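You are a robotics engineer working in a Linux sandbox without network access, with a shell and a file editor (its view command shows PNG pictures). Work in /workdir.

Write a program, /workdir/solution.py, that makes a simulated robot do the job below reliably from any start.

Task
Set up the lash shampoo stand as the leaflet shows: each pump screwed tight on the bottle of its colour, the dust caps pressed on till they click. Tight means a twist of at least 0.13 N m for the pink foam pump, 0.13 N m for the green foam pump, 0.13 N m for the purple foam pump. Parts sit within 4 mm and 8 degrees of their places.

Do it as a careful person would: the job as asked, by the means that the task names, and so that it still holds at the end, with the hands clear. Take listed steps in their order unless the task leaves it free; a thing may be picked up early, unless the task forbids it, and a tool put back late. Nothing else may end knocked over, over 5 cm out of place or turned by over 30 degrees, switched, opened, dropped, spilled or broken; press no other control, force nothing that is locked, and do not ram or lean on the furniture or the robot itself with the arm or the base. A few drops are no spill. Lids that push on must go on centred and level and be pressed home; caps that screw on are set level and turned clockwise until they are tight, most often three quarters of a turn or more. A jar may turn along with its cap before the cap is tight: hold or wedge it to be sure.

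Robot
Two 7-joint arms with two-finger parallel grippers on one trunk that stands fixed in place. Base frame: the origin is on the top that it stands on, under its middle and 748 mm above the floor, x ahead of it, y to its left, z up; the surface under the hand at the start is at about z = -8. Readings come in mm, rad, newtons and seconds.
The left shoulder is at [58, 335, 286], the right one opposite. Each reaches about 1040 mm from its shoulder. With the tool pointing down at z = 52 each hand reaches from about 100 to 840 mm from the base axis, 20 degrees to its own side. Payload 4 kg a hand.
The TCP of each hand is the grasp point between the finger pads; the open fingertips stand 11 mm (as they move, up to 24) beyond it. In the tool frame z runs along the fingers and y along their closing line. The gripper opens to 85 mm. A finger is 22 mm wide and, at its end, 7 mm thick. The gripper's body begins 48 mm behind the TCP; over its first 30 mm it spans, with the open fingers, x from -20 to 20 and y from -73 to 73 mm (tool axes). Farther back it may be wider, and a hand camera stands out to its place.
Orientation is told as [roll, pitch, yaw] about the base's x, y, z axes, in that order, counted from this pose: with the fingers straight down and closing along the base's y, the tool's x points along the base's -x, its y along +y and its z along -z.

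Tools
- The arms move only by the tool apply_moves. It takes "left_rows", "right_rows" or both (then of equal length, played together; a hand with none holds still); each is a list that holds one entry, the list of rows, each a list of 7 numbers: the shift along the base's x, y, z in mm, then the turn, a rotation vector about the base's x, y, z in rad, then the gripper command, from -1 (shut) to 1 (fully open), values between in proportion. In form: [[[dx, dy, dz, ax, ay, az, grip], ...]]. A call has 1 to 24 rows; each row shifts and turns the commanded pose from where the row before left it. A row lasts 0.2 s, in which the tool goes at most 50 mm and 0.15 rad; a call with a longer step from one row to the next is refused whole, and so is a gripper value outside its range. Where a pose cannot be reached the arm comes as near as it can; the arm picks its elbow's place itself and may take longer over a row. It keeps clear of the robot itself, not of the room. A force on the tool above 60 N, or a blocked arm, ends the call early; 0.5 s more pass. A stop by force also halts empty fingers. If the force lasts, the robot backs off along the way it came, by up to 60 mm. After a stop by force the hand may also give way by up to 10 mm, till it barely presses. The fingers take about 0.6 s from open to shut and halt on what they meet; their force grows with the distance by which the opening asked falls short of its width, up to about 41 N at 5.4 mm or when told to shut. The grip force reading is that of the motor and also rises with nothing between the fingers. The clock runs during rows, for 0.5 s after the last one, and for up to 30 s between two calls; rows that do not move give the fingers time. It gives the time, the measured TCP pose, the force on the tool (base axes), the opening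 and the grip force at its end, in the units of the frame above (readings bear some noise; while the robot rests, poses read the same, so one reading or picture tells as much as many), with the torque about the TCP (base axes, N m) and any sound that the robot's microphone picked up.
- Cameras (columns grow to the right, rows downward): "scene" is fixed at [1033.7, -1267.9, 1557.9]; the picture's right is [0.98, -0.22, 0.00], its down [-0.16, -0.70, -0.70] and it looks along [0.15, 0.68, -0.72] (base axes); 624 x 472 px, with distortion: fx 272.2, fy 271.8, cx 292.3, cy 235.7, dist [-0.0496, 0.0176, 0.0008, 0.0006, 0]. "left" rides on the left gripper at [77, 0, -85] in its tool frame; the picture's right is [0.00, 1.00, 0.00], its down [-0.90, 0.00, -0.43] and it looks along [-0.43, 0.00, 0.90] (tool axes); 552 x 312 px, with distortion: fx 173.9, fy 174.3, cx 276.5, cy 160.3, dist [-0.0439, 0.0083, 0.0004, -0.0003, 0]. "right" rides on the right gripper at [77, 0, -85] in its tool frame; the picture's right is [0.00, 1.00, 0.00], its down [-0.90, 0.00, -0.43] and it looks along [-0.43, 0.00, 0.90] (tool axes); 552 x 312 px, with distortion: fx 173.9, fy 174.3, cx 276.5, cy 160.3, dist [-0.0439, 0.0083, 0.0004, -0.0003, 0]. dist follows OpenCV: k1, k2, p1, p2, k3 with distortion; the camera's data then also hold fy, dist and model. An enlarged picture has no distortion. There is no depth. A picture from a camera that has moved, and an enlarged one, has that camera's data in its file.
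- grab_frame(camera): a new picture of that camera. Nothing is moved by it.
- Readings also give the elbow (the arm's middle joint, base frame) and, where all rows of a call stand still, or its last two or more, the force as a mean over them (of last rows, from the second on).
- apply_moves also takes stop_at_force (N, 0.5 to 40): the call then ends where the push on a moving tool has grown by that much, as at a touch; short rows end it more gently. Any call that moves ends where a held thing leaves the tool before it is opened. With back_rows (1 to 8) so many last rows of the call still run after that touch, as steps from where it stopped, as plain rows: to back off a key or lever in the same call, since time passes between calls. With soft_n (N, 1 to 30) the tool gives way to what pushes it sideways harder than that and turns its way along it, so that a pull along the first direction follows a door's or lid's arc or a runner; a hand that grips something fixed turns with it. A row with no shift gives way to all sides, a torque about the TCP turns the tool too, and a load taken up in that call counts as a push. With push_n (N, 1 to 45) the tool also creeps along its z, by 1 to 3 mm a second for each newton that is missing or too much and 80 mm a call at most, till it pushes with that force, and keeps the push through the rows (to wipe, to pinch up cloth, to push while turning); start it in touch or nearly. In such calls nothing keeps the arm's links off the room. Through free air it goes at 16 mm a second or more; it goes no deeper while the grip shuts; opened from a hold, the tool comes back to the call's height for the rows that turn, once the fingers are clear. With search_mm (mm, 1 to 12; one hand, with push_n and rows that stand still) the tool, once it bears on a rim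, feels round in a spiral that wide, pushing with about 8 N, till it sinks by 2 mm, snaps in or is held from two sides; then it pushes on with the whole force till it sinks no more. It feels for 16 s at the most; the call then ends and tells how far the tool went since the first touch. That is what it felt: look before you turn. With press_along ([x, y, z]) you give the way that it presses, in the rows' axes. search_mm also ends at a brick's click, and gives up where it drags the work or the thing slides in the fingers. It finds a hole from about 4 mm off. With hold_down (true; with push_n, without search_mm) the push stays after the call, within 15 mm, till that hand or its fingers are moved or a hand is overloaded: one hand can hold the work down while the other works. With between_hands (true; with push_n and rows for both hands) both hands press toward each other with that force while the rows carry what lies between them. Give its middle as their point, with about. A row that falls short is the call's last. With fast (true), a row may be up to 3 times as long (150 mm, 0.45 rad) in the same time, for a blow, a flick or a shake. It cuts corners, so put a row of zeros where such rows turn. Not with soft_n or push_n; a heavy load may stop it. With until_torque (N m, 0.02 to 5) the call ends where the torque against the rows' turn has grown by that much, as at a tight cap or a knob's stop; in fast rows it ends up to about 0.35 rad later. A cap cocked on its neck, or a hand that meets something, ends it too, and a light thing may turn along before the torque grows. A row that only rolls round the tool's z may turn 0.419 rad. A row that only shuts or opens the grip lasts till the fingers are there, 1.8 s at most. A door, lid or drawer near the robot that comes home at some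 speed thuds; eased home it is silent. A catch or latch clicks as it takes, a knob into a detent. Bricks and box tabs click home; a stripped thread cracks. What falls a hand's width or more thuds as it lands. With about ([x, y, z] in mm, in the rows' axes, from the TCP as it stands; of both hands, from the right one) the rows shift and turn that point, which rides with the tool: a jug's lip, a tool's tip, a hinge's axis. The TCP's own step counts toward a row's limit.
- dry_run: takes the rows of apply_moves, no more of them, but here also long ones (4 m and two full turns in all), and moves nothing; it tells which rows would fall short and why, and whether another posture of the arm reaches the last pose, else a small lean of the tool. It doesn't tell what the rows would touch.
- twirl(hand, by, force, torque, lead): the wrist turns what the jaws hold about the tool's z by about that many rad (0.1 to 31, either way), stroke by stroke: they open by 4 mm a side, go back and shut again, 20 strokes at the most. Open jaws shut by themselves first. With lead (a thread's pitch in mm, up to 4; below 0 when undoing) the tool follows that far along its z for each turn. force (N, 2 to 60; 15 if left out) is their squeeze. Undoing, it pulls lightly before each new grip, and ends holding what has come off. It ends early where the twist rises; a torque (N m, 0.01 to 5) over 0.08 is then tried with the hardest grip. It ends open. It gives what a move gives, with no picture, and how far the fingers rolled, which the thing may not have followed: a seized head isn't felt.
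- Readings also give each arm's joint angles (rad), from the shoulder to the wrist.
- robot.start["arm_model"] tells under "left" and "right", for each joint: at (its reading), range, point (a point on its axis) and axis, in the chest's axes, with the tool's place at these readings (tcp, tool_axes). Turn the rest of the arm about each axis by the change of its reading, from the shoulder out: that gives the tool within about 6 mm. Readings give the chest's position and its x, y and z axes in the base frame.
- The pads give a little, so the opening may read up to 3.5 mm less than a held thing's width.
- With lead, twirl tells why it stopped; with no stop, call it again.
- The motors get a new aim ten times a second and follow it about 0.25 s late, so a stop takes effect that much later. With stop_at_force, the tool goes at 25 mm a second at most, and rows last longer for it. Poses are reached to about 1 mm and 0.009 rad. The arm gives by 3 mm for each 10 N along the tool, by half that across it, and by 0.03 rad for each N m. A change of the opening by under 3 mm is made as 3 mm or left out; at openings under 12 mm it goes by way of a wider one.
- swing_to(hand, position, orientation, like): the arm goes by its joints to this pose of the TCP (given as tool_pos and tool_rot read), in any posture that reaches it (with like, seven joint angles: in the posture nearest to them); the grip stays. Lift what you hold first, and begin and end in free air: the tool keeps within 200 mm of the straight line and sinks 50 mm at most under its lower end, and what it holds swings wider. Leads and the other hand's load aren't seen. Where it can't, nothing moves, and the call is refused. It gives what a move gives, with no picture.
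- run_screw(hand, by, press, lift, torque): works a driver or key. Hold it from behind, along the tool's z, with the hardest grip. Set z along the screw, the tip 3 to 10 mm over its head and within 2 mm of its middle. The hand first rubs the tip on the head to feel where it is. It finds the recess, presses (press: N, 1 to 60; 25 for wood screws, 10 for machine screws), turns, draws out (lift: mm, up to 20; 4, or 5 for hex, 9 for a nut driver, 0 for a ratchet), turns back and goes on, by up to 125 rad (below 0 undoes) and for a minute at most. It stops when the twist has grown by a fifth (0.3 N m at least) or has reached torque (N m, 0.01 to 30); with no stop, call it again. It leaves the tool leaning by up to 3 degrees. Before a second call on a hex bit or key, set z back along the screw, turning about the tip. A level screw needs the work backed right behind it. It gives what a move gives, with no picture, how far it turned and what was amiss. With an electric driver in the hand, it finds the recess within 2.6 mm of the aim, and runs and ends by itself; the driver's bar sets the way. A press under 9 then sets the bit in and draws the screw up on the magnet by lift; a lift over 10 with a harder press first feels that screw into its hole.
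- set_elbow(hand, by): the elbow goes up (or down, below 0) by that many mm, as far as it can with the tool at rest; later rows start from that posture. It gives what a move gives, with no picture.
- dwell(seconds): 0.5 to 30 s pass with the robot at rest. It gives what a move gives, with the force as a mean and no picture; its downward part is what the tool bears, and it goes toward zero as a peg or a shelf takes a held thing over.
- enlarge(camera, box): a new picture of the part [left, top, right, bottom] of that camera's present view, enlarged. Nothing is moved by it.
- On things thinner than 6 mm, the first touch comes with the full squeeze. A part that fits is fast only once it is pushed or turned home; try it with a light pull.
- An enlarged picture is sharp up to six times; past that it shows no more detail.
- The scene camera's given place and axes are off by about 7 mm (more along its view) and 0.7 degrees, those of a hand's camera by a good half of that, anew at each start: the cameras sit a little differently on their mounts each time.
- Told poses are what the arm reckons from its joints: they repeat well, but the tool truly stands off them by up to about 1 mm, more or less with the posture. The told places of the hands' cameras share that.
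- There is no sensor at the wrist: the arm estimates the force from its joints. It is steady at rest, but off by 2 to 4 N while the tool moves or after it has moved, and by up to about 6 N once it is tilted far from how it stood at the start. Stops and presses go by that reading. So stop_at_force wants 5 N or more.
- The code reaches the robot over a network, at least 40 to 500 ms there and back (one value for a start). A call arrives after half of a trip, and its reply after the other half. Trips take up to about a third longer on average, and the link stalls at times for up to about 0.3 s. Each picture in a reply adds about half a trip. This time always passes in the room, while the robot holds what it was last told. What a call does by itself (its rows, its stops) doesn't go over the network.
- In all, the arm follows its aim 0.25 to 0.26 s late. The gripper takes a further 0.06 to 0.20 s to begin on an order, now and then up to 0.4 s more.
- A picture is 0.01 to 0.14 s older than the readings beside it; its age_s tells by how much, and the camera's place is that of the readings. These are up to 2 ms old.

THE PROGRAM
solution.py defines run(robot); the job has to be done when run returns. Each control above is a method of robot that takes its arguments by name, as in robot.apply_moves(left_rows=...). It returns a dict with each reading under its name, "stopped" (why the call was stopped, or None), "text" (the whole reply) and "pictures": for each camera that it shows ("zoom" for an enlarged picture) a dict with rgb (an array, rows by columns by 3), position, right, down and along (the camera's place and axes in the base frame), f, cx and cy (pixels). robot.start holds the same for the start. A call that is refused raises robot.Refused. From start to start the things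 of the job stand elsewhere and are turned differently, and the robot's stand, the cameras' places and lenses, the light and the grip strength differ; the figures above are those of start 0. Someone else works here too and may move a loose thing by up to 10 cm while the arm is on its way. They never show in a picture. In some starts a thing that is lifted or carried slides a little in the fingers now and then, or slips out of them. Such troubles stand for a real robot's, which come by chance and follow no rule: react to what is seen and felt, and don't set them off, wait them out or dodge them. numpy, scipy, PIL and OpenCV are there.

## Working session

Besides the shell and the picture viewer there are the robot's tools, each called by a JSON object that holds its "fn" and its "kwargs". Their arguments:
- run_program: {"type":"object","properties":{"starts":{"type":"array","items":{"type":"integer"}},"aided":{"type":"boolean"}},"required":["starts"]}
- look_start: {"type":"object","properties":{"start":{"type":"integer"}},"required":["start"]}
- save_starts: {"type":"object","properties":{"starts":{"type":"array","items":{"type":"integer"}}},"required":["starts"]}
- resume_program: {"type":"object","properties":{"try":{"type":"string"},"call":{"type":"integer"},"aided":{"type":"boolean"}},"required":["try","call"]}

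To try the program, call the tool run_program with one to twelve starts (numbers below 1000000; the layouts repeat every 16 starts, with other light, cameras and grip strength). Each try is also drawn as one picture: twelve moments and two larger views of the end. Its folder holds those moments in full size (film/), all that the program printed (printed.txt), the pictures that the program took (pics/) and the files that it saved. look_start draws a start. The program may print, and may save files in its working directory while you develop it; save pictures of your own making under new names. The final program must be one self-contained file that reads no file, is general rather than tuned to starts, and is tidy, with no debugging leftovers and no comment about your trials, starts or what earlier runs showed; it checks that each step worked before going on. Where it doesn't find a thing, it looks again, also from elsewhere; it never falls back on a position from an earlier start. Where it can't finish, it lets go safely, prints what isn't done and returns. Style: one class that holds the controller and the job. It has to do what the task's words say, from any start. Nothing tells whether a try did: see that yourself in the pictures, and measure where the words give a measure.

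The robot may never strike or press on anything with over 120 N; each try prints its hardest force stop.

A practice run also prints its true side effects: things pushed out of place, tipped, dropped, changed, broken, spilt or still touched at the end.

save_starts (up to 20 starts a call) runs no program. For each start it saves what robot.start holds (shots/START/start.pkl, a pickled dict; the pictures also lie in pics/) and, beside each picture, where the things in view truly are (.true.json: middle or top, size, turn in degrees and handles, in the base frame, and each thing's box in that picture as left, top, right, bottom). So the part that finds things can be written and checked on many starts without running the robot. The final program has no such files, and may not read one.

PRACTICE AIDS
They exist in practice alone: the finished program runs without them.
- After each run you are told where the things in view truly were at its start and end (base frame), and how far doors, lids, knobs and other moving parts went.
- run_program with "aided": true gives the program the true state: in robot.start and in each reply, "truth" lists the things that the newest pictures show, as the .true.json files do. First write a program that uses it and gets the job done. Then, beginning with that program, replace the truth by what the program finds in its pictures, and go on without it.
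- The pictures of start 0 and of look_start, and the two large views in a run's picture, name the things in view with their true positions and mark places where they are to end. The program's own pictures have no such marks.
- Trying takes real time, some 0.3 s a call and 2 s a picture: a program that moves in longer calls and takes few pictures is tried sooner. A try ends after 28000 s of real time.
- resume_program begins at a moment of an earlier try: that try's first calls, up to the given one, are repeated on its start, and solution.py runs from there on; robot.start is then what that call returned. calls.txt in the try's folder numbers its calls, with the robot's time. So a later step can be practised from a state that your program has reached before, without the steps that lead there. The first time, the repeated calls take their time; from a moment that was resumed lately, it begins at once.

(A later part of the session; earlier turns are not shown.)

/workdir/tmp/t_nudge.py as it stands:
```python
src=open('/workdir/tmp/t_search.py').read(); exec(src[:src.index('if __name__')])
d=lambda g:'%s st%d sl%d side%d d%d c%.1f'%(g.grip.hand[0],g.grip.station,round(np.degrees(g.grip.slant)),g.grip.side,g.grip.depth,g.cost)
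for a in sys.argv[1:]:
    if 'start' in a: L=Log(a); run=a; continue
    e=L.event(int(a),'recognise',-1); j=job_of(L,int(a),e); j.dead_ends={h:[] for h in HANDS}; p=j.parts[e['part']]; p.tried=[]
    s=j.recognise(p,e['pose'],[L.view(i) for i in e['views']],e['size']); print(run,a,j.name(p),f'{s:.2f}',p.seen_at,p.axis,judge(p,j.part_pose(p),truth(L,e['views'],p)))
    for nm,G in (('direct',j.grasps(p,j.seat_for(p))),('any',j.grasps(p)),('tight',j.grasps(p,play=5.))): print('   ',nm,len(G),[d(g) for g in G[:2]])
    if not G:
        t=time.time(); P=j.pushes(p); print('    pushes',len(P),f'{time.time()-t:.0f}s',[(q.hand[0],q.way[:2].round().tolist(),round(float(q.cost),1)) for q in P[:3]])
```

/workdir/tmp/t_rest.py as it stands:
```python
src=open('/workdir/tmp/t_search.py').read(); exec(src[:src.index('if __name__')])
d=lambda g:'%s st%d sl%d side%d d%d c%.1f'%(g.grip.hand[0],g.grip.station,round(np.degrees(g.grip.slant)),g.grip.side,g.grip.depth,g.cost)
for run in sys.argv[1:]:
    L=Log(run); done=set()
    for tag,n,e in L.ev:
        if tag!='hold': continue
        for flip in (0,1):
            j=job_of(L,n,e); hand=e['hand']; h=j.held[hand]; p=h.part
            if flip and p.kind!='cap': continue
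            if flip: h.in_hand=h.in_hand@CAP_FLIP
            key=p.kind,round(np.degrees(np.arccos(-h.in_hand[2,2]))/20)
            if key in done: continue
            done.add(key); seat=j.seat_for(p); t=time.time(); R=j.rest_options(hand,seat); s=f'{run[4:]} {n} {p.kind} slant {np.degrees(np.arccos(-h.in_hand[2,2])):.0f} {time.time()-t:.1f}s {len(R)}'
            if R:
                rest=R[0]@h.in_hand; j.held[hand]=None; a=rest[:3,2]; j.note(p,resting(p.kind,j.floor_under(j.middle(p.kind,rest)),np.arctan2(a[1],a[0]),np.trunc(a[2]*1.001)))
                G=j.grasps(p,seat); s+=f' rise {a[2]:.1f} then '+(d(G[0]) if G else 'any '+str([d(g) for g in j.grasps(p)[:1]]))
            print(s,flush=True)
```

```bash
cd /workdir; sed -i "21s/.*/sub('45_locate.py', 'else anywhere on the table or under the rack.', 'else on the stand, the trays and all the table.')/" tmp/e15.py; python3 tmp/e15.py;  python3 tmp/t_nudge.py 043_start143 1313 1331; python3 tmp/t_rest.py 041_start119 041_start126 041_start127; grep -n "==" runs/043_start150/log.txt | sed -n 4,6p;  grep -n "== install cap" runs/043_start14[123]/log.txt | grep -E "\[(85|95|96|107)"
```

```text
043_start143 1313 cap 0.50 [688.89 172.71  43.02] [0. 0. 1.] 0.4908105472401956
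    direct 0 []
    any 0 []
    tight 0 []
    pushes 22 1s [('l', [-22.0, -8.0], 6.0), ('l', [-22.0, -8.0], 6.0), ('l', [-35.0, 0.0], 6.9)]
043_start143 1331 cap 0.34 [669.9  173.58  42.57] [0. 0. 1.] 1.0187187293852742
    direct 0 []
    any 0 []
    tight 0 []
    pushes 22 2s [('l', [-18.0, -15.0], 10.2), ('l', [-18.0, -15.0], 10.2), ('l', [-12.0, -20.0], 14.8)]
start119 149 bottle slant 0 1.2s 250 rise 1.0 then l st62 sl0 side1 d6 c0.9
start119 185 bottle slant 12 1.2s 250 rise 1.0 then l st62 sl0 side1 d6 c0.9
start119 264 pump slant 102 7.8s 1228 rise 0.0 then l st77 sl45 side-1 d16 c5.2
start119 314 pump slant 78 8.6s 1222 rise 0.0 then l st77 sl45 side-1 d16 c5.2
start119 456 pump slant 114 7.2s 1070 rise 0.0 then l st77 sl45 side-1 d16 c5.2
start119 490 pump slant 138 5.5s 740 rise 0.0 then l st77 sl45 side-1 d16 c5.0
start119 913 cap slant 0 1.0s 250 rise 1.0 then l st21 sl0 side-1 d10 c2.6
start119 913 cap slant 180 0.7s 250 rise -1.0 then any ['l st13 sl145 side1 d10 c3.5']
start119 1078 brush slant 34 2.3s 250 rise 0.6 then l st54 sl35 side-1 d32 c4.9
start126 161 bottle slant 0 1.7s 258 rise 1.0 then l st62 sl0 side1 d6 c0.8
start126 308 pump slant 55 6.8s 671 rise -0.0 then l st77 sl45 side-1 d16 c5.0
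start126 485 pump slant 45 5.2s 534 rise 0.0 then l st77 sl45 side-1 d16 c5.0
start126 633 pump slant 102 5.9s 986 rise 0.0 then l st77 sl78 side1 d16 c6.5
start126 664 pump slant 78 6.6s 947 rise 0.0 then l st77 sl35 side-1 d16 c4.8
start126 859 cap slant 0 1.2s 250 rise 1.0 then l st21 sl0 side1 d10 c2.6
start126 859 cap slant 180 0.7s 250 rise -1.0 then any ['l st13 sl145 side-1 d10 c3.5']
start126 936 cap slant 12 1.2s 250 rise 1.0 then l st21 sl0 side1 d10 c2.6
start126 936 cap slant 168 0.7s 250 rise -1.0 then any ['l st13 sl145 side1 d10 c3.5']
start126 1042 brush slant 34 2.9s 250 rise 0.6 then l st54 sl35 side-1 d34 c5.5
start127 152 bottle slant 0 1.5s 264 rise 1.0 then l st62 sl12 side-1 d6 c0.9
start127 188 bottle slant 24 2.0s 339 rise 1.0 then l st62 sl24 side-1 d6 c1.2
start127 255 bottle slant 34 1.9s 379 rise 1.0 then l st62 sl24 side1 d6 c1.1
start127 299 pump slant 114 8.1s 1141 rise 0.0 then r st77 sl35 side-1 d16 c5.0
start127 340 pump slant 35 5.4s 504 rise -0.0 then r st77 sl45 side-1 d16 c5.0
start127 479 pump slant 90 9.7s 1236 rise -0.0 then l st77 sl55 side1 d16 c5.2
start127 508 pump slant 55 6.1s 657 rise 0.0 then l st77 sl55 side-1 d16 c5.2
start127 884 cap slant 0 0.9s 250 rise 1.0 then l st21 sl0 side1 d10 c2.8
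start127 884 cap slant 180 0.7s 250 rise -1.0 then any ['l st13 sl145 side1 d10 c3.5']
start127 962 cap slant 12 1.0s 250 rise 1.0 then l st21 sl0 side1 d10 c2.6
start127 962 cap slant 168 0.7s 250 rise -1.0 then any ['l st13 sl145 side1 d10 c3.5']
start127 997 brush slant 44 2.2s 250 rise 0.6 then l st54 sl35 side-1 d34 c5.0
43:[212 329s cpu51] == install purple bottle
53:[239 371s cpu56] == install pink bottle
69:[285 444s cpu61] == install purple bottle
runs/043_start141/log.txt:238:[852 1472s cpu136] == install cap
runs/043_start141/log.txt:282:[961 1692s cpu168] == install cap
runs/043_start142/log.txt:258:[958 1525s cpu111] == install cap
runs/043_start142/log.txt:304:[1076 1704s cpu124] == install cap
runs/043_start143/log.txt:266:[960 1416s cpu148] == install cap
```

```bash
cd /workdir; ls; cat mk.sh; wc -l src/*; cmp solution.py tmp/solution_042.py && echo same; diff -r src tmp/src_041 | head -400
```

```text
__pycache__
base.py
build.sh
exp.py
mk.sh
mont.py
pics
runs
shots
solution.py
src
start0
tmp
#!/bin/bash
# ./mk.sh            dev build;  ./mk.sh final ; ./mk.sh RUN CALL  resume build
cd /workdir/src
if [ "$1" = final ]; then cat [0-9]*.py > ../solution.py
else cat [0-9]*.py dev_log.py > ../solution.py; [ -n "$2" ] && echo "RESUME = ('$1', $2)" >> ../solution.py; fi
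python3 -m py_compile ../solution.py && wc -l ../solution.py
   438 src/00_head.py
   329 src/10_motion.py
   160 src/20_grasp.py
    91 src/30_camera.py
   116 src/35_fit.py
    61 src/38_depth.py
   210 src/40_find.py
   219 src/45_locate.py
   215 src/50_handle.py
   194 src/60_job.py
    36 src/dev_exp.py
   143 src/dev_log.py
    17 src/dev_truth.py
    11 src/x0.py
    19 src/x1.py
    30 src/x2.py
  2289 total
same
diff -r src/00_head.py tmp/src_041/00_head.py
106c106
<     "bottle": ((62.0, 40.0, 0.0), (40.0, 40.0, 0.5), (94.0, 30.0, 3.0), (15.0, 40.0, 2.0)),
---
>     "bottle": ((62.0, 40.0, 0.0), (40.0, 40.0, 0.5), (88.0, 30.0, 2.0), (15.0, 40.0, 2.0)),
111,112d110
< # How much wider than a part the jaws come round it: as a rule, and where there is no room for that.
< PLAY, LEAST_PLAY = 11.0, 5.0
429c427
<                              missed_at=None, letdowns=[], in_doubt=False, fast=False, failures=0)
---
>                              missed_at=None, in_doubt=False, fast=False, failures=0)
diff -r src/10_motion.py tmp/src_041/10_motion.py
226c226
<         return 0.9 + np.abs(height - CARRY_HEIGHT) / 70 + np.maximum(self.overhang(poses[..., :3, 3]) + 55 + height / 2, 0) / 30
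---
>         return 0.9 + np.abs(height - CARRY_HEIGHT) / 70 + np.maximum(self.overhang(poses[..., :3, 3]) + 70, 0) / 30
diff -r src/20_grasp.py tmp/src_041/20_grasp.py
17c17
<     def grips(kind, holds, slants, lying, play=PLAY, hands=HANDS):
---
>     def grips(kind, holds, slants, lying, play=11.0, hands=HANDS):
24c24
<             costs = {depth: 0.08 * depth for depth in (depths if lying else depths[:1]) + (19,) * (play == LEAST_PLAY)}
---
>             costs = {depth: 0.08 * depth for depth in (depths if lying else depths[:1])}
31c31
<                              depth=depth, least_gap=min(play - 6, 0.8), cost=reluctance + cost)
---
>                              depth=depth, cost=reluctance + cost)
48c48
<         return grip.cost + self.rate(grip.hand, poses, [-60 * poses[:, :3, 2]], grip.opening, skip, least=grip.least_gap)
---
>         return grip.cost + self.rate(grip.hand, poses, [-60 * poses[:, :3, 2]], grip.opening, skip)
64c64
<     def grasps(self, part, seat=None, play=PLAY):
---
>     def grasps(self, part, seat=None, play=11.0):
113,114c113
<         jam = np.maximum(min((self.gaps(spheres[:, :3], [part, "floor"]) - spheres[:, 3]).min(), 0) - gaps.min((1, 2)), 0)
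<         gains = (gaps[:, -1].mean(1) + 2 * np.minimum(gaps.min(2), 3).mean(1) + headroom / 2 - 2 * jam
---
>         gains = (gaps[:, -1].mean(1) + 2 * np.minimum(gaps.min(2), 3).mean(1) + headroom / 2
116,117c115,116
<         leans = np.vstack([np.zeros(3)] + [lean * heading(np.radians(np.arange(0, 360, 45.0))) for lean in (0.25, 0.5)]
<                           + [lean * heading(np.radians(np.arange(180, 361, 30.0))) for lean in (0.85, 1.15)])
---
>         leans = np.vstack([np.zeros(3), 0.5 * heading(np.radians(np.arange(0, 360, 45.0)))]
>                           + [lean * heading(np.radians([210, 240, 270, 300, 330])) for lean in (0.85, 1.1)])
149,150c148
<             beside, above = ((self.gaps(transform(rests, spheres[:, :3]) + UP * lift, ["floor"]) - spheres[:, 3]).min(1) for lift in (0, 24))
<             free = (beside > (3 if kind == "pump" else 12)) & (above > 15)
---
>             free = (self.gaps(transform(shifted(rests, UP * 24), spheres[:, :3])) - spheres[:, 3]).min(1) > 15
diff -r src/40_find.py tmp/src_041/40_find.py
106c106
<             return [(pose[:3, 3] + UP * height, None) for pose in self.sweep(views, edges, [0.0], 60)]
---
>             return [(pose[:3, 3] + UP * height, None) for pose in self.sweep(views, edges, [0.0], 30)]
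110c110
<                 for pose in self.sweep(views, edges, np.radians(np.arange(0, 360, 7.5)), 60)]
---
>                 for pose in self.sweep(views, edges, np.radians(np.arange(0, 360, 7.5)), 30)]
129,138d128
<     def paleness(self, point, views):
<         """One where the pictures show colours as washed out as they are through a cap at a point; else less."""
<         excess = []
<         for view in views:
<             facing = make_pose(point, axis_frame(unit(point - view.told[:3, 3])))
<             inside, outside = (np.median(np.abs(tint(sample(view.rgb, self.project(view, transform(facing, circle[None, :, :3]))))))
<                                for circle in (ring(0, 0, 0, 10), ring(0, 0, 0, 30)))
<             excess.append(inside - 0.3 * outside)
<         return np.interp(np.mean(excess or 0), (0.15, 0.28), (1.0, 0.3))
< 
140c130
<         """About one where the pictures show a part's colours in their places, and a cap's whole outline; else less."""
---
>         """About one where the pictures show a part's colours in their places, or a cap's whole outline; else less."""
150c140
<             return np.clip(np.mean(shown or 0) / 0.11, 0.3, 1.25) * self.paleness(self.middle("cap", pose), views)
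---
>             return np.clip(np.mean(shown or 0) / 0.11, 0.3, 1.25)
170,171c160,161
<         sunk = -from_fixed.min() - (1 if part.kind == "cap" else 6) if pose[2, 2] < 0.9 else 0
<         return np.clip(1.4 - max(floating, sunk) / 10, 0.5, 1.0)
---
>         sunk = -from_fixed.min() if pose[2, 2] < 0.9 else 0
>         return np.clip(1.4 - max(floating, sunk - 6) / 10, 0.5, 1.0)
174,176c164,165
<         """A factor for the score of a part's edges at a pose; less for each time that it couldn't be taken from there."""
<         middle = self.middle(part.kind, pose)
<         if not part.colour and self.is_other(part, middle):
---
>         """A factor for the score of a part's edges at a pose."""
>         if not part.colour and self.is_other(part, self.middle(part.kind, pose)):
178,179c167
<         letdowns = 0 if part.colour else sum(norm(middle - place) < 20 for place in part.letdowns[1:])
<         return self.likeness(part, pose, views) * self.steadiness(part, pose) * 0.86 ** letdowns
---
>         return self.likeness(part, pose, views) * self.steadiness(part, pose)
199,200d186
<             if part.kind == "cap":
<                 spots = [(point, yaw) for point, yaw in spots if self.paleness(point, self.best_views(views, point, 3)) > 0.6]
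diff -r src/45_locate.py tmp/src_041/45_locate.py
131c131
<         """Finds a part: where it was last seen, else round there, else on the stand, the trays and all the table."""
---
>         """Finds a part: where it was last seen, else round there, else anywhere on the table or under the rack."""
137,140c137,138
<         places = sorted((self.middle(kind, pose) for kind, pose in self.fixed.items() if kind not in ("leaflet", "sockets")),
<                         key=lambda place: norm(place - part.seen_at))
<         scans = [functools.partial(self.scan, place) for place in (part.seen_at, *places)]
<         scans.insert(1 if part.colour else 3, self.resurvey)
---
>         scans = [lambda: self.scan(part.seen_at), self.resurvey,
>                  lambda: self.scan(self.middle("rack", self.fixed.get("rack", self.fixed["stand"])))]
diff -r src/50_handle.py tmp/src_041/50_handle.py
16,17c16
<         widest = max(2 * radius for first, last, radius in SHAPES[part.kind] if first - 13 < grasp.grip.station < last + 13)
<         if not grasp.grip.width - 3.8 < opening < widest + (3.5 if part.kind == "brush" else 0.75):
---
>         if not -3.8 < opening - grasp.grip.width < (3.0 if part.kind == "brush" else 0.75):
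34c33
<         self.held[hand] = Record(part=part, width=max(grasp.grip.width, opening), opening=opening, tries=0,
---
>         self.held[hand] = Record(part=part, width=grasp.grip.width, opening=opening, tries=0,
87c86
<         held.part.tried, held.part.letdowns = [], []
---
>         held.part.tried = []
175c174
<                 or self.take(part, direct) or self.take(part, self.grasps(part, play=LEAST_PLAY)))
---
>                 or self.take(part, direct) or self.take(part, self.grasps(part, play=5.0)))
diff -r src/60_job.py tmp/src_041/60_job.py
161,162d160
<                 if part.foot is not None and part.seat is None:
<                     part.letdowns.append(part.seen_at)
```

```bash
cd /workdir; cat src/dev_log.py; cat src/60_job.py
```

```text
# ---- dev only: logging wrapper
import pickle, time, copy, os
np.set_printoptions(precision=1, suppress=True, linewidth=220)
cv2.setNumThreads(1)
Base = LashStandJob
class LashStandJob(Base):
    dropped = set(); dice = np.random.default_rng()
    n = 0; depth = 0; truth = {}; log = None; pics = 0
    def say(self, *a):
        print(f"[{self.n} {self.state['t']:.0f}s cpu{time.process_time():.0f}]" + " " * self.depth, *a, flush=True)
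    def __init__(self, robot):
        if RESUME: robot.start.setdefault('arm_model', pickle.load(open('/workdir/shots/0/start.pkl', 'rb'))['arm_model'])
        super().__init__(robot)
    def snapshot(self, field=False):
        return {k: ({a: b for a, b in v.items() if a not in ('pictures', 'arm_model')} if k == 'state' else v) for k, v in vars(self).items() if k not in ('robot', 'log', 'depth') and (field or k != 'field')}
    def dump(self, tag, **data):
        if self.log is None: self.log = open('log.pkl', 'wb')
        pickle.dump((tag, self.n, data), self.log); self.log.flush()
    def call(self, control, **a):
        if DROPS and control == 'swing_to' and self.held[a['hand']] and id(self.held[a['hand']].part) not in self.dropped and self.dice.random() < DROPS:
            h = a['hand']; self.dropped.add(id(self.held[h].part)); q = self.angles(h); q = q + self.dice.uniform(0.05, 1) * (np.array(a['like']) - q); p = self.links(h, q).tool
            self.call('swing_to', hand=h, position=p[:3, 3].tolist(), like=q.tolist(), orientation=Rotation.from_matrix(p[:3, :3] @ TOOL_DOWN).as_euler("xyz").tolist())
            pp = self.pose(h) @ self.held[h].in_hand; self.say('FORCED DROP', self.name(self.held[h].part), self.middle(self.held[h].part.kind, pp), pp[:3, 2])
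            o = self.opening[h]; self.opening[h] = 70; self.call('apply_moves', **self.rows(h, np.zeros((5, 6)))); self.opening[h] = o
            return self.call('apply_moves', **self.rows(h, np.zeros((1, 6))))
        self.n += 1
        try: r = super().call(control, **a)
        except self.robot.Refused as e:
            self.say('   REFUSED', control, np.array(a.get('position', 0)), np.array(a.get('like', 0)), str(e)[:300]); self.dump('refused', state=self.snapshot(), a=a); raise
        if control == 'swing_to' and np.abs(self.angles(a['hand']) - a['like']).max() > 0.12: self.say('   posture off', np.round(self.angles(a['hand']) - a['like'], 2).tolist(), np.array(a['like']))
        for t in r.get('truth') or []:
            if 'size' in t and control == 'enlarge': self.seen.append(t)
        extra = [l.split(';')[0].replace('the force on the tool changed by as much as was asked', 'F')[:150] for l in r['text'].split('\n') if l.startswith(('heard', 'stopped')) or 'short' in l]
        if extra:
            h = a.get('hand') or ('left' if 'left_rows' in a else 'right')
            self.say('   !', extra, r.get(h + '_tool_pos'), r.get(h + '_contact_force'))
        return r
    seen = []
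    def can_follow(self, hand, path):
        real = self.robot; got = []
        self.robot = Record(Refused=real.Refused, dry_run=lambda **a: got.append(real.dry_run(**a)) or got[-1])
        try: ok = super().can_follow(hand, path)
        finally: self.robot = real
        self.n += 1
        if not ok:
            self.say('   dry run refused', hand, path[-1][:3, 3], got[0]['text'][:330].replace('\n', ' ') if got else 'REFUSED')
            self.dump('dry', state=self.snapshot(), hand=hand, path=path, text=got[0]['text'] if got else '')
        return ok
    def picture(self, hand, box):
        self.seen = []
        v = super().picture(hand, box); self.pics += 1; v.id = self.n
        self.dump('view', id=v.id, truth=self.seen, load=v.load, jpg=cv2.imencode('.jpg', v.rgb, [cv2.IMWRITE_JPEG_QUALITY, 97, cv2.IMWRITE_JPEG_SAMPLING_FACTOR, cv2.IMWRITE_JPEG_SAMPLING_FACTOR_444])[1],
                  **{k: getattr(v, k) for k in ('hand', 'f', 'told', 'tool', 'centre', 'opening')})
        return v
    def err(self, kind, pose, colour=None):
        n = dict(bottle='foamer bottle', pump='foam pump', cap='dust cap', brush='cleansing brush', stand='foamer stand')[kind]
        c = pose[:3, 3] + pose[:3, 2] * (SHAPES[kind][-1][1] / 2 if kind in SHAPES else -16)
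        T = [t for t in self.seen if n in t['name'] and (not colour or colour in t['name'])]
        if not T: return ''
        t = min(T, key=lambda t: norm(c - t['centre']))
        return f"err {c - t['centre']} tilt {np.degrees(np.arccos(np.clip(pose[2, 2], -1, 1))):.0f}/{t['tilt']} yaw {t['yaw']}"
    def fit(self, *a, **k):
        r = super().fit(*a, **k); self.last_fit = r; self.scores.append(r[1]); return r
    scores = []
    def recognise(self, part, pose, views, size=4.0):
        self.dump('recognise', state=self.snapshot(), part=[p is part for p in self.parts].index(True), pose=pose, views=[v.id for v in views], size=size)
        s = super().recognise(part, pose, views, size); p = self.last_fit[0]; ok = s > SEEN
        if ok: p = self.part_pose(part)
        self.say('recognise', self.name(part), size, [v.id for v in views], ok, f'{s:.2f} col {self.likeness(part, p, views):.2f} std {self.steadiness(part, p):.2f}', self.middle(part.kind, p), 'moved', self.middle(part.kind, p) - self.middle(part.kind, pose), self.err(part.kind, p, part.colour))
        return s
    def confirm(self, part, hand):
        st = pickle.dumps(self.snapshot()); a = part.seen_at
        try: return super().confirm(part, hand)
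        finally:
            self.dump('confirm', state=pickle.loads(st), hand=hand, views=[self.n]); p, s = self.last_fit
            self.say('confirm', f'{s:.2f}', 'moved', self.middle(part.kind, p) - a, self.err(part.kind, p, part.colour))
    def search(self, part, views, rests, near, reach=1200):
        self.dump('search', state=self.snapshot(), part=[p is part for p in self.parts].index(True), views=[v.id for v in views], rests=rests, near=near, reach=reach)
        r = super().search(part, views, rests, near, reach)
        self.say('search', self.name(part), len(views), [(round(float(s), 2), self.middle(part.kind, p).round().tolist(), round(float(p[2, 2]), 1)) for p, s in r[:4]], 'TRUE', [(t['centre'], t['tilt']) for t in self.seen if part.kind in t['name'] and 'tray' not in t['name'] and (part.colour or '') in t['name']]); return r
    def check_hold(self, hand):
        self.scores = []; st = pickle.dumps(self.snapshot()); r = super().check_hold(hand); h = self.held[hand]
        self.dump('hold', state=pickle.loads(st), hand=hand, after=h.in_hand, views=[self.n])
        self.say('hold', f'slid {r:.1f} scores {self.scores[0]:.2f} {max(self.scores):.2f} w {self.state[hand + "_opening"]}', self.err(h.part.kind, self.pose(hand) @ h.in_hand, h.part.colour)); return r
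    def check_stand(self, hand):
        self.scores = []; st = pickle.dumps(self.snapshot()); r = super().check_stand(hand)
        self.dump('stand', state=pickle.loads(st), hand=hand, after=self.fixed['stand'], views=[self.n])
        self.say('stand', f'moved {r:.1f} score {self.scores[0]:.2f}' + ' DOUBT' * int(self.stand_in_doubt), self.err('stand', self.fixed['stand'])); return r
    def roll(self, hand, angle, pace, **k):
        p = self.pose(hand); r = super().roll(hand, angle, pace, **k); self.twists.append(r[hand + '_moment'][2])
        if 'until_torque' in k: self.say('stroke', hand, f'{turn_between(p, self.pose(hand)):.2f}/{angle:.2f}', self.pose(hand)[:3, 3], 'w', r[hand + '_opening'], r[hand + '_contact_force'], 'Mz', r[hand + '_moment'][2])
        return r
    twists = []
    def felt_twist(self, hand, **k):
        self.twists = []; r = super().felt_twist(hand, **k); self.say('twist', k, self.twists, f'{r:.2f}'); return r
    def team_up(self, pump):
        self.dump('team', state=self.snapshot()); t = super().team_up(pump); self.say('team', t.hand, len(t.arc), f'c{t.cost:.1f}', t.grasp and vars(t.grasp.grip)); return t
    def way_out(self, part, g):
        r = super().way_out(part, g)
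        self.say('grasp %s st%d sl%d side%d d%d c%.1f' % (g.grip.hand, g.grip.station, round(np.degrees(g.grip.slant)), g.grip.side, g.grip.depth, g.cost), None if r is None else r[-1]); return r
    def set_jaws(self, hand, opening):
        r = super().set_jaws(hand, opening)
        if (r > opening + 1 or opening < 15) and abs(r - 29.2) > 0.7: self.say('jaws', round(float(opening), 1), r, self.state[hand + '_grasp_force'])
        return r
    def go(self, hand, goal, then=()):
        r = super().go(hand, goal, then)
        if not r: self.say('   no way', hand, self.pose(hand)[:3, 3], goal[:3, 3]); self.dump('noway', state=self.snapshot(), hand=hand, goal=goal, then=then)
        return r
    def attempt(self, step, *a):
        global LIMIT; LIMIT -= 1
        if LIMIT < 0: raise KeyboardInterrupt
        self.dump('attempt', state=self.snapshot()); self.say('==', step.__name__, *[self.name(x) if isinstance(x, Record) else x for x in a])
        return super().attempt(step, *a)
    def get_bearings(self):
        if RESUME:
            f = open(f'/workdir/runs/{RESUME[0]}/log.pkl', 'rb'); state = self.state
            while True:
                tag, n, data = pickle.load(f)
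                if tag == 'field': self.field = data['field']; self.field.distance = self.field.distance.astype(np.float32)
                if 'state' in data and n == RESUME[1]: break
            vars(self).update(data['state']); self.state.update(state); return
        super().get_bearings()
        if self.field: self.dump('field', field=Record(origin=self.field.origin, cell=self.field.cell, distance=np.clip(np.rint(self.field.distance), -100, 127).astype(np.int8)))
        self.say('table', round(self.table, 1), {k: (p[:2, 3].round().tolist(), round(np.degrees(np.arctan2(p[1, 0], p[0, 0])))) for k, p in self.fixed.items()})
def _trace(name):
    inner = getattr(LashStandJob, name)
    def traced(self, *a, **k):
        self.say(name, *[self.name(x) if isinstance(x, Record) else x for x in a if isinstance(x, (Record, str))]); self.depth += 1
        try: return inner(self, *a, **k)
        finally: self.depth -= 1
    traced.__name__ = name; setattr(LashStandJob, name, traced)
for _n in 'locate nudge set_down carry insert let_go screw press_home back_off survey_table review'.split(): _trace(_n)
def run(robot):
    import resource, traceback, sys
    with open('log.txt', 'w') as f, contextlib.redirect_stdout(f):
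        try: LashStandJob(robot).run()
        except KeyboardInterrupt: print('limit')
        except Exception: traceback.print_exc(file=f); print('CRASH')
    L = open('log.txt').read().split('\n')
    print(L[-2], 'setbacks', sum('Setback' in l for l in L), 'MB', resource.getrusage(resource.RUSAGE_SELF).ru_maxrss // 1024)
RESUME = None; LIMIT = 1000; DROPS = 0
    # ------------------------------------------------------------------ making parts fast

    @staticmethod
    def poses_over(part, station):
        """Upright tool poses at a station of a seated part, in steps of ten degrees clockwise."""
        return make_pose(part.foot + UP * station, yaw_matrix(-np.radians(np.arange(0, 360, 10))) @ TOOL_DOWN)

    def teams(self, pump, bottle):
        """Ways to turn a pump, the best first: a hand, its arc, and a grasp of the other hand on the bottle, if any."""
        turns, found = self.poses_over(pump, COLLAR_TOP + fingertip(SHOULDER_WIDTH) - THREAD_TRAVEL), []

        def add(hand, costs, grasp, extra):
            for count in (4, 6, 9, 13, 19, 25):
                arcs = np.add.outer(np.arange(len(turns)), np.arange(count)) % len(turns)
                arc = arcs[costs[arcs].mean(1).argmin()]
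                found.append(Record(hand=hand, arc=turns[arc], grasp=grasp, cost=extra + costs[arc].mean() + 12 / count))

        for hand in HANDS:
            costs = self.rate(hand, turns, [UP * 55], SHOULDER_WIDTH + 14, [pump, bottle])
            covers = self.cover(self.posture(hand, shifted(turns[:, None], np.outer((0, 25, 55), UP))), SHOULDER_WIDTH + 14)
            add(hand, costs, None, 20 - 4 * pump.failures)
            for grip in self.grips("bottle", BRACING_HOLDS, range(46, 89, 6), True, 9.0, [OTHER[hand]]):
                poses = self.part_pose(bottle) @ self.grip_poses(grip, np.radians(np.arange(0, 360, 7.5)))
                for pose, cost in zip(poses, self.rate_picks(grip, poses, [bottle]) + self.staleness(bottle, poses)):
                    if np.isfinite(cost):
                        gaps = apart(covers, self.cover(self.posture(grip.hand, pose), grip.width)).min(1)
                        add(hand, costs + np.where(gaps > 2, 3 * np.exp(-gaps / 15), np.inf), Record(grip=grip, pose=pose), cost)
        return sorted((team for team in found if np.isfinite(team.cost)), key=lambda team: team.cost)

    def team_up(self, pump):
        """Has one hand hold a pump's bottle, if that can be done, and brings the other one over the pump."""
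        bottle = next(part for part in self.parts if (part.kind, part.colour) == ("bottle", pump.colour))
        for team in distinct(self.teams(pump, bottle), lambda team: team.grasp.pose if team.grasp else team.arc[0], 8):
            if team.grasp is None:
                self.park(OTHER[team.hand])
            elif self.reach_for(team.grasp):
                self.close_on(bottle, team.grasp, self.confirm(pump, team.grasp.grip.hand))
            else:
                continue
            self.parked.discard(team.hand)
            team.arc = shifted(team.arc, (pump.foot - team.arc[0, :3, 3]) * (1, 1, 0))
            if self.go(team.hand, shifted(team.arc[0], UP * 55), [*team.arc[::3], team.arc[-1]]):
                return team
            break
        raise Trouble(f"no hand gets over the {self.name(pump)}")

    def roll(self, hand, angle, pace, **options):
        """Turns an upright hand clockwise by an angle."""
        count = max(int(np.ceil(abs(angle) / pace)), 1)
        return self.play(hand, [(0, 0, 0, 0, 0, -angle / count)] * count, **options)

    def felt_twist(self, hand, **options):
        """The mean reading of the twist against a hand over a few small clockwise steps."""
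        return np.mean([self.roll(hand, 0.05, 0.05, **options)[hand + "_moment"][2] for _ in range(7)][2:])

    def grip_shoulder(self, hand, pose):
        """Shuts the fingers on a pump's shoulder, just over its collar."""
        for tries in range(5):
            self.settle(hand, pose)
            width = self.set_jaws(hand, SHOULDER_WIDTH - 7)
            if -1 - tries / 2 < width - SHOULDER_WIDTH < 2:
                return
            self.set_jaws(hand, SHOULDER_WIDTH + 14)
            pose = shifted(pose, UP * (1.5 if width > SHOULDER_WIDTH else -2.0))
        raise Trouble("the fingers did not find the pump's shoulder")

    def tighten(self, team):
        """Turns a pump stroke by stroke till it resists; returns the twist that it then bears."""
        hand, start, stroke = team.hand, shifted(team.arc[0], UP * (THREAD_TRAVEL + 1)), np.radians(10) * (len(team.arc) - 1)
        push, enough = (SCREW_PUSH, 2 * TIGHT_TWIST) if team.grasp else (JAM_PUSH, 1.2 * TIGHT_TWIST)
        self.opening[hand] = SHOULDER_WIDTH + 14
        self.move(hand, shifted(start, UP * 32))
        self.lower(hand, start, 8.0)
        turns, twist, stalled = 0.0, 0.0, False
        while twist < enough and turns < 2 * THREAD_TURNS + stalled:
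            idle = self.felt_twist(hand) if stalled else None
            self.grip_shoulder(hand, start)
            self.play(hand, np.zeros((3, 6)), push_n=push)
            if stalled:
                twist, stalled = self.felt_twist(hand, push_n=push) - idle, False
            else:
                stalled = bool(self.roll(hand, stroke, 0.2, push_n=push, until_torque=0.35)["stopped"]) or turns > THREAD_TURNS
            start[2, 3] = min(start[2, 3], self.pose(hand)[2, 3])
            back = (pose_steps(np.array([self.pose(hand), start]))[0, 5] + 0.5) % (2 * np.pi) - 0.5
            turns += max(back, 0.3) / (2 * np.pi)
            self.play(hand, np.zeros((3, 6)), push_n=2)
            self.set_jaws(hand, SHOULDER_WIDTH + 14)
            if twist < enough:
                self.roll(hand, -back, 0.4)
        return twist

    def screw(self, pump):
        """Screws a pump on, and checks its twist and how deep it sits."""
        twist = self.tighten(self.team_up(pump))
        self.back_off()
        if twist < TIGHT_TWIST:
            raise Trouble(f"the {self.name(pump)} did not come tight")
        seat = np.r_[pump.seat[:2], SEAT_HEIGHT["pump"] - THREAD_TRAVEL]
        self.note_seated(pump, seat + UP)
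        self.locate(pump)
        if not self.is_on(pump, seat, 3.0):
            raise Trouble(f"the {self.name(pump)} is tight but not all the way down")

    def press_home(self, cap):
        """Presses on a cap with the fingertips till it clicks or sits at the height of one that has."""
        poses = self.poses_over(cap, SHAPES["cap"][-1][1] + fingertip(14.0))
        options = [Record(hand=hand, pose=pose, cost=cost + (hand in self.parked)) for hand in HANDS for pose, cost in
                   zip(poses, self.rate(hand, poses, [UP * 50], 25.0, [cap]) + 0.3 * self.effort(hand, poses)) if np.isfinite(cost)]
        for option in distinct(sorted(options, key=lambda option: option.cost), lambda option: option.pose, 8):
            hand, home = option.hand, option.pose
            if self.travel(hand, shifted(home, UP * 50), [home], 85.0):
                break
        else:
            raise Trouble("no hand gets over the cap")
        if self.check_stand(hand) > 8:
            raise Trouble("the stand has moved")
        home = shifted(home, (cap.foot - home[:3, 3]) * (1, 1, 0))
        clicks, self.opening[hand] = self.clicks, 14.0
        self.settle(hand, shifted(home, UP * 14))
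        if self.lower(hand, shifted(home, -UP * 9)) and self.pose(hand)[2, 3] < home[2, 3] + 9:
            self.play(hand, np.zeros((8, 6)), push_n=CAP_PUSH)
            cap.fast = self.clicks > clicks or abs(self.pose(hand)[2, 3] - home[2, 3]) < 1.5
            self.play(hand, np.zeros((4, 6)), push_n=2)
        self.move(hand, shifted(home, UP * 50))
        if not cap.fast:
            raise Trouble("the cap did not click")

    # ------------------------------------------------------------------ the job

    def install(self, part):
        clicks = self.clicks
        self.bring(part)
        if part.kind == "pump":
            self.screw(part)
        elif part.kind == "cap" and self.clicks == clicks:
            self.press_home(part)
        part.fast, self.dead_ends = True, {hand: [] for hand in HANDS}

    def difficulty(self, part):
        if self.holder(part):
            return -100.0
        grasps = self.grasps(part, self.seat_for(part)) if part.foot is not None else []
        return (grasps[0].cost if grasps else 12.0) + 5 * max(part.failures - 2, 0) - 20 * (part.foot is None)

    def attempt(self, step, *arguments):
        """Runs a step and tells whether it worked; if not, the hands are drawn clear."""
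        try:
            step(*arguments)
            return True
        except (Trouble, self.robot.Refused) as trouble:
            print(f"Setback: {trouble}.")
            self.back_off()
            return False

    def install_all(self):
        """Installs the parts kind by kind, the easiest of each first; tells whether all are done."""
        for kind in ("bottle", "pump", "cap", "brush"):
            while pending := [part for part in self.parts if part.kind == kind and not part.fast]:
                part = min(pending, key=self.difficulty) if len(pending) > 1 else pending[0]
                part.failures += not self.attempt(self.install, part)
                if part.foot is not None and part.seat is None:
                    part.letdowns.append(part.seen_at)
                if part.failures >= ATTEMPTS:
                    return False
        return True

    def review(self):
        """Looks the finished stand over; a cap or brush that is not seen in its place is still to do."""
        views = self.close_views(self.fixed["stand"][:3, 3] + 70 * UP, 240, 115, 3)
        for part in self.parts:
            if not part.colour:
                part.fast = self.recognise(part, self.part_pose(part), views, 2.0) > SEEN and self.is_on(part, part.seat)

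    def clear_hand(self, hand):
        """Sets down what a hand still holds, right under it if no better place can be reached, and parks it."""
        if self.held[hand]:
            self.attempt(self.set_down, hand, self.seat_for(self.held[hand].part))
        if self.held[hand]:
            self.lower(hand, shifted(self.pose(hand), UP * (self.table - self.pose(hand)[2, 3])))
            self.let_go(hand)
        self.park(hand)

    def run(self):
        if any(self.attempt(self.get_bearings) for _ in range(3)) and self.install_all():
            self.attempt(self.review)
            self.install_all()
        for hand in sorted(HANDS, key=lambda hand: self.held[hand] is None):
            any(self.attempt(self.clear_hand, hand) for _ in range(2))
        undone = [self.name(part) for part in self.parts if not part.fast]
        print(f"Not done: {', '.join(undone)}." if undone else "The stand is set up.")


def run(robot):
    LashStandJob(robot).run()
```

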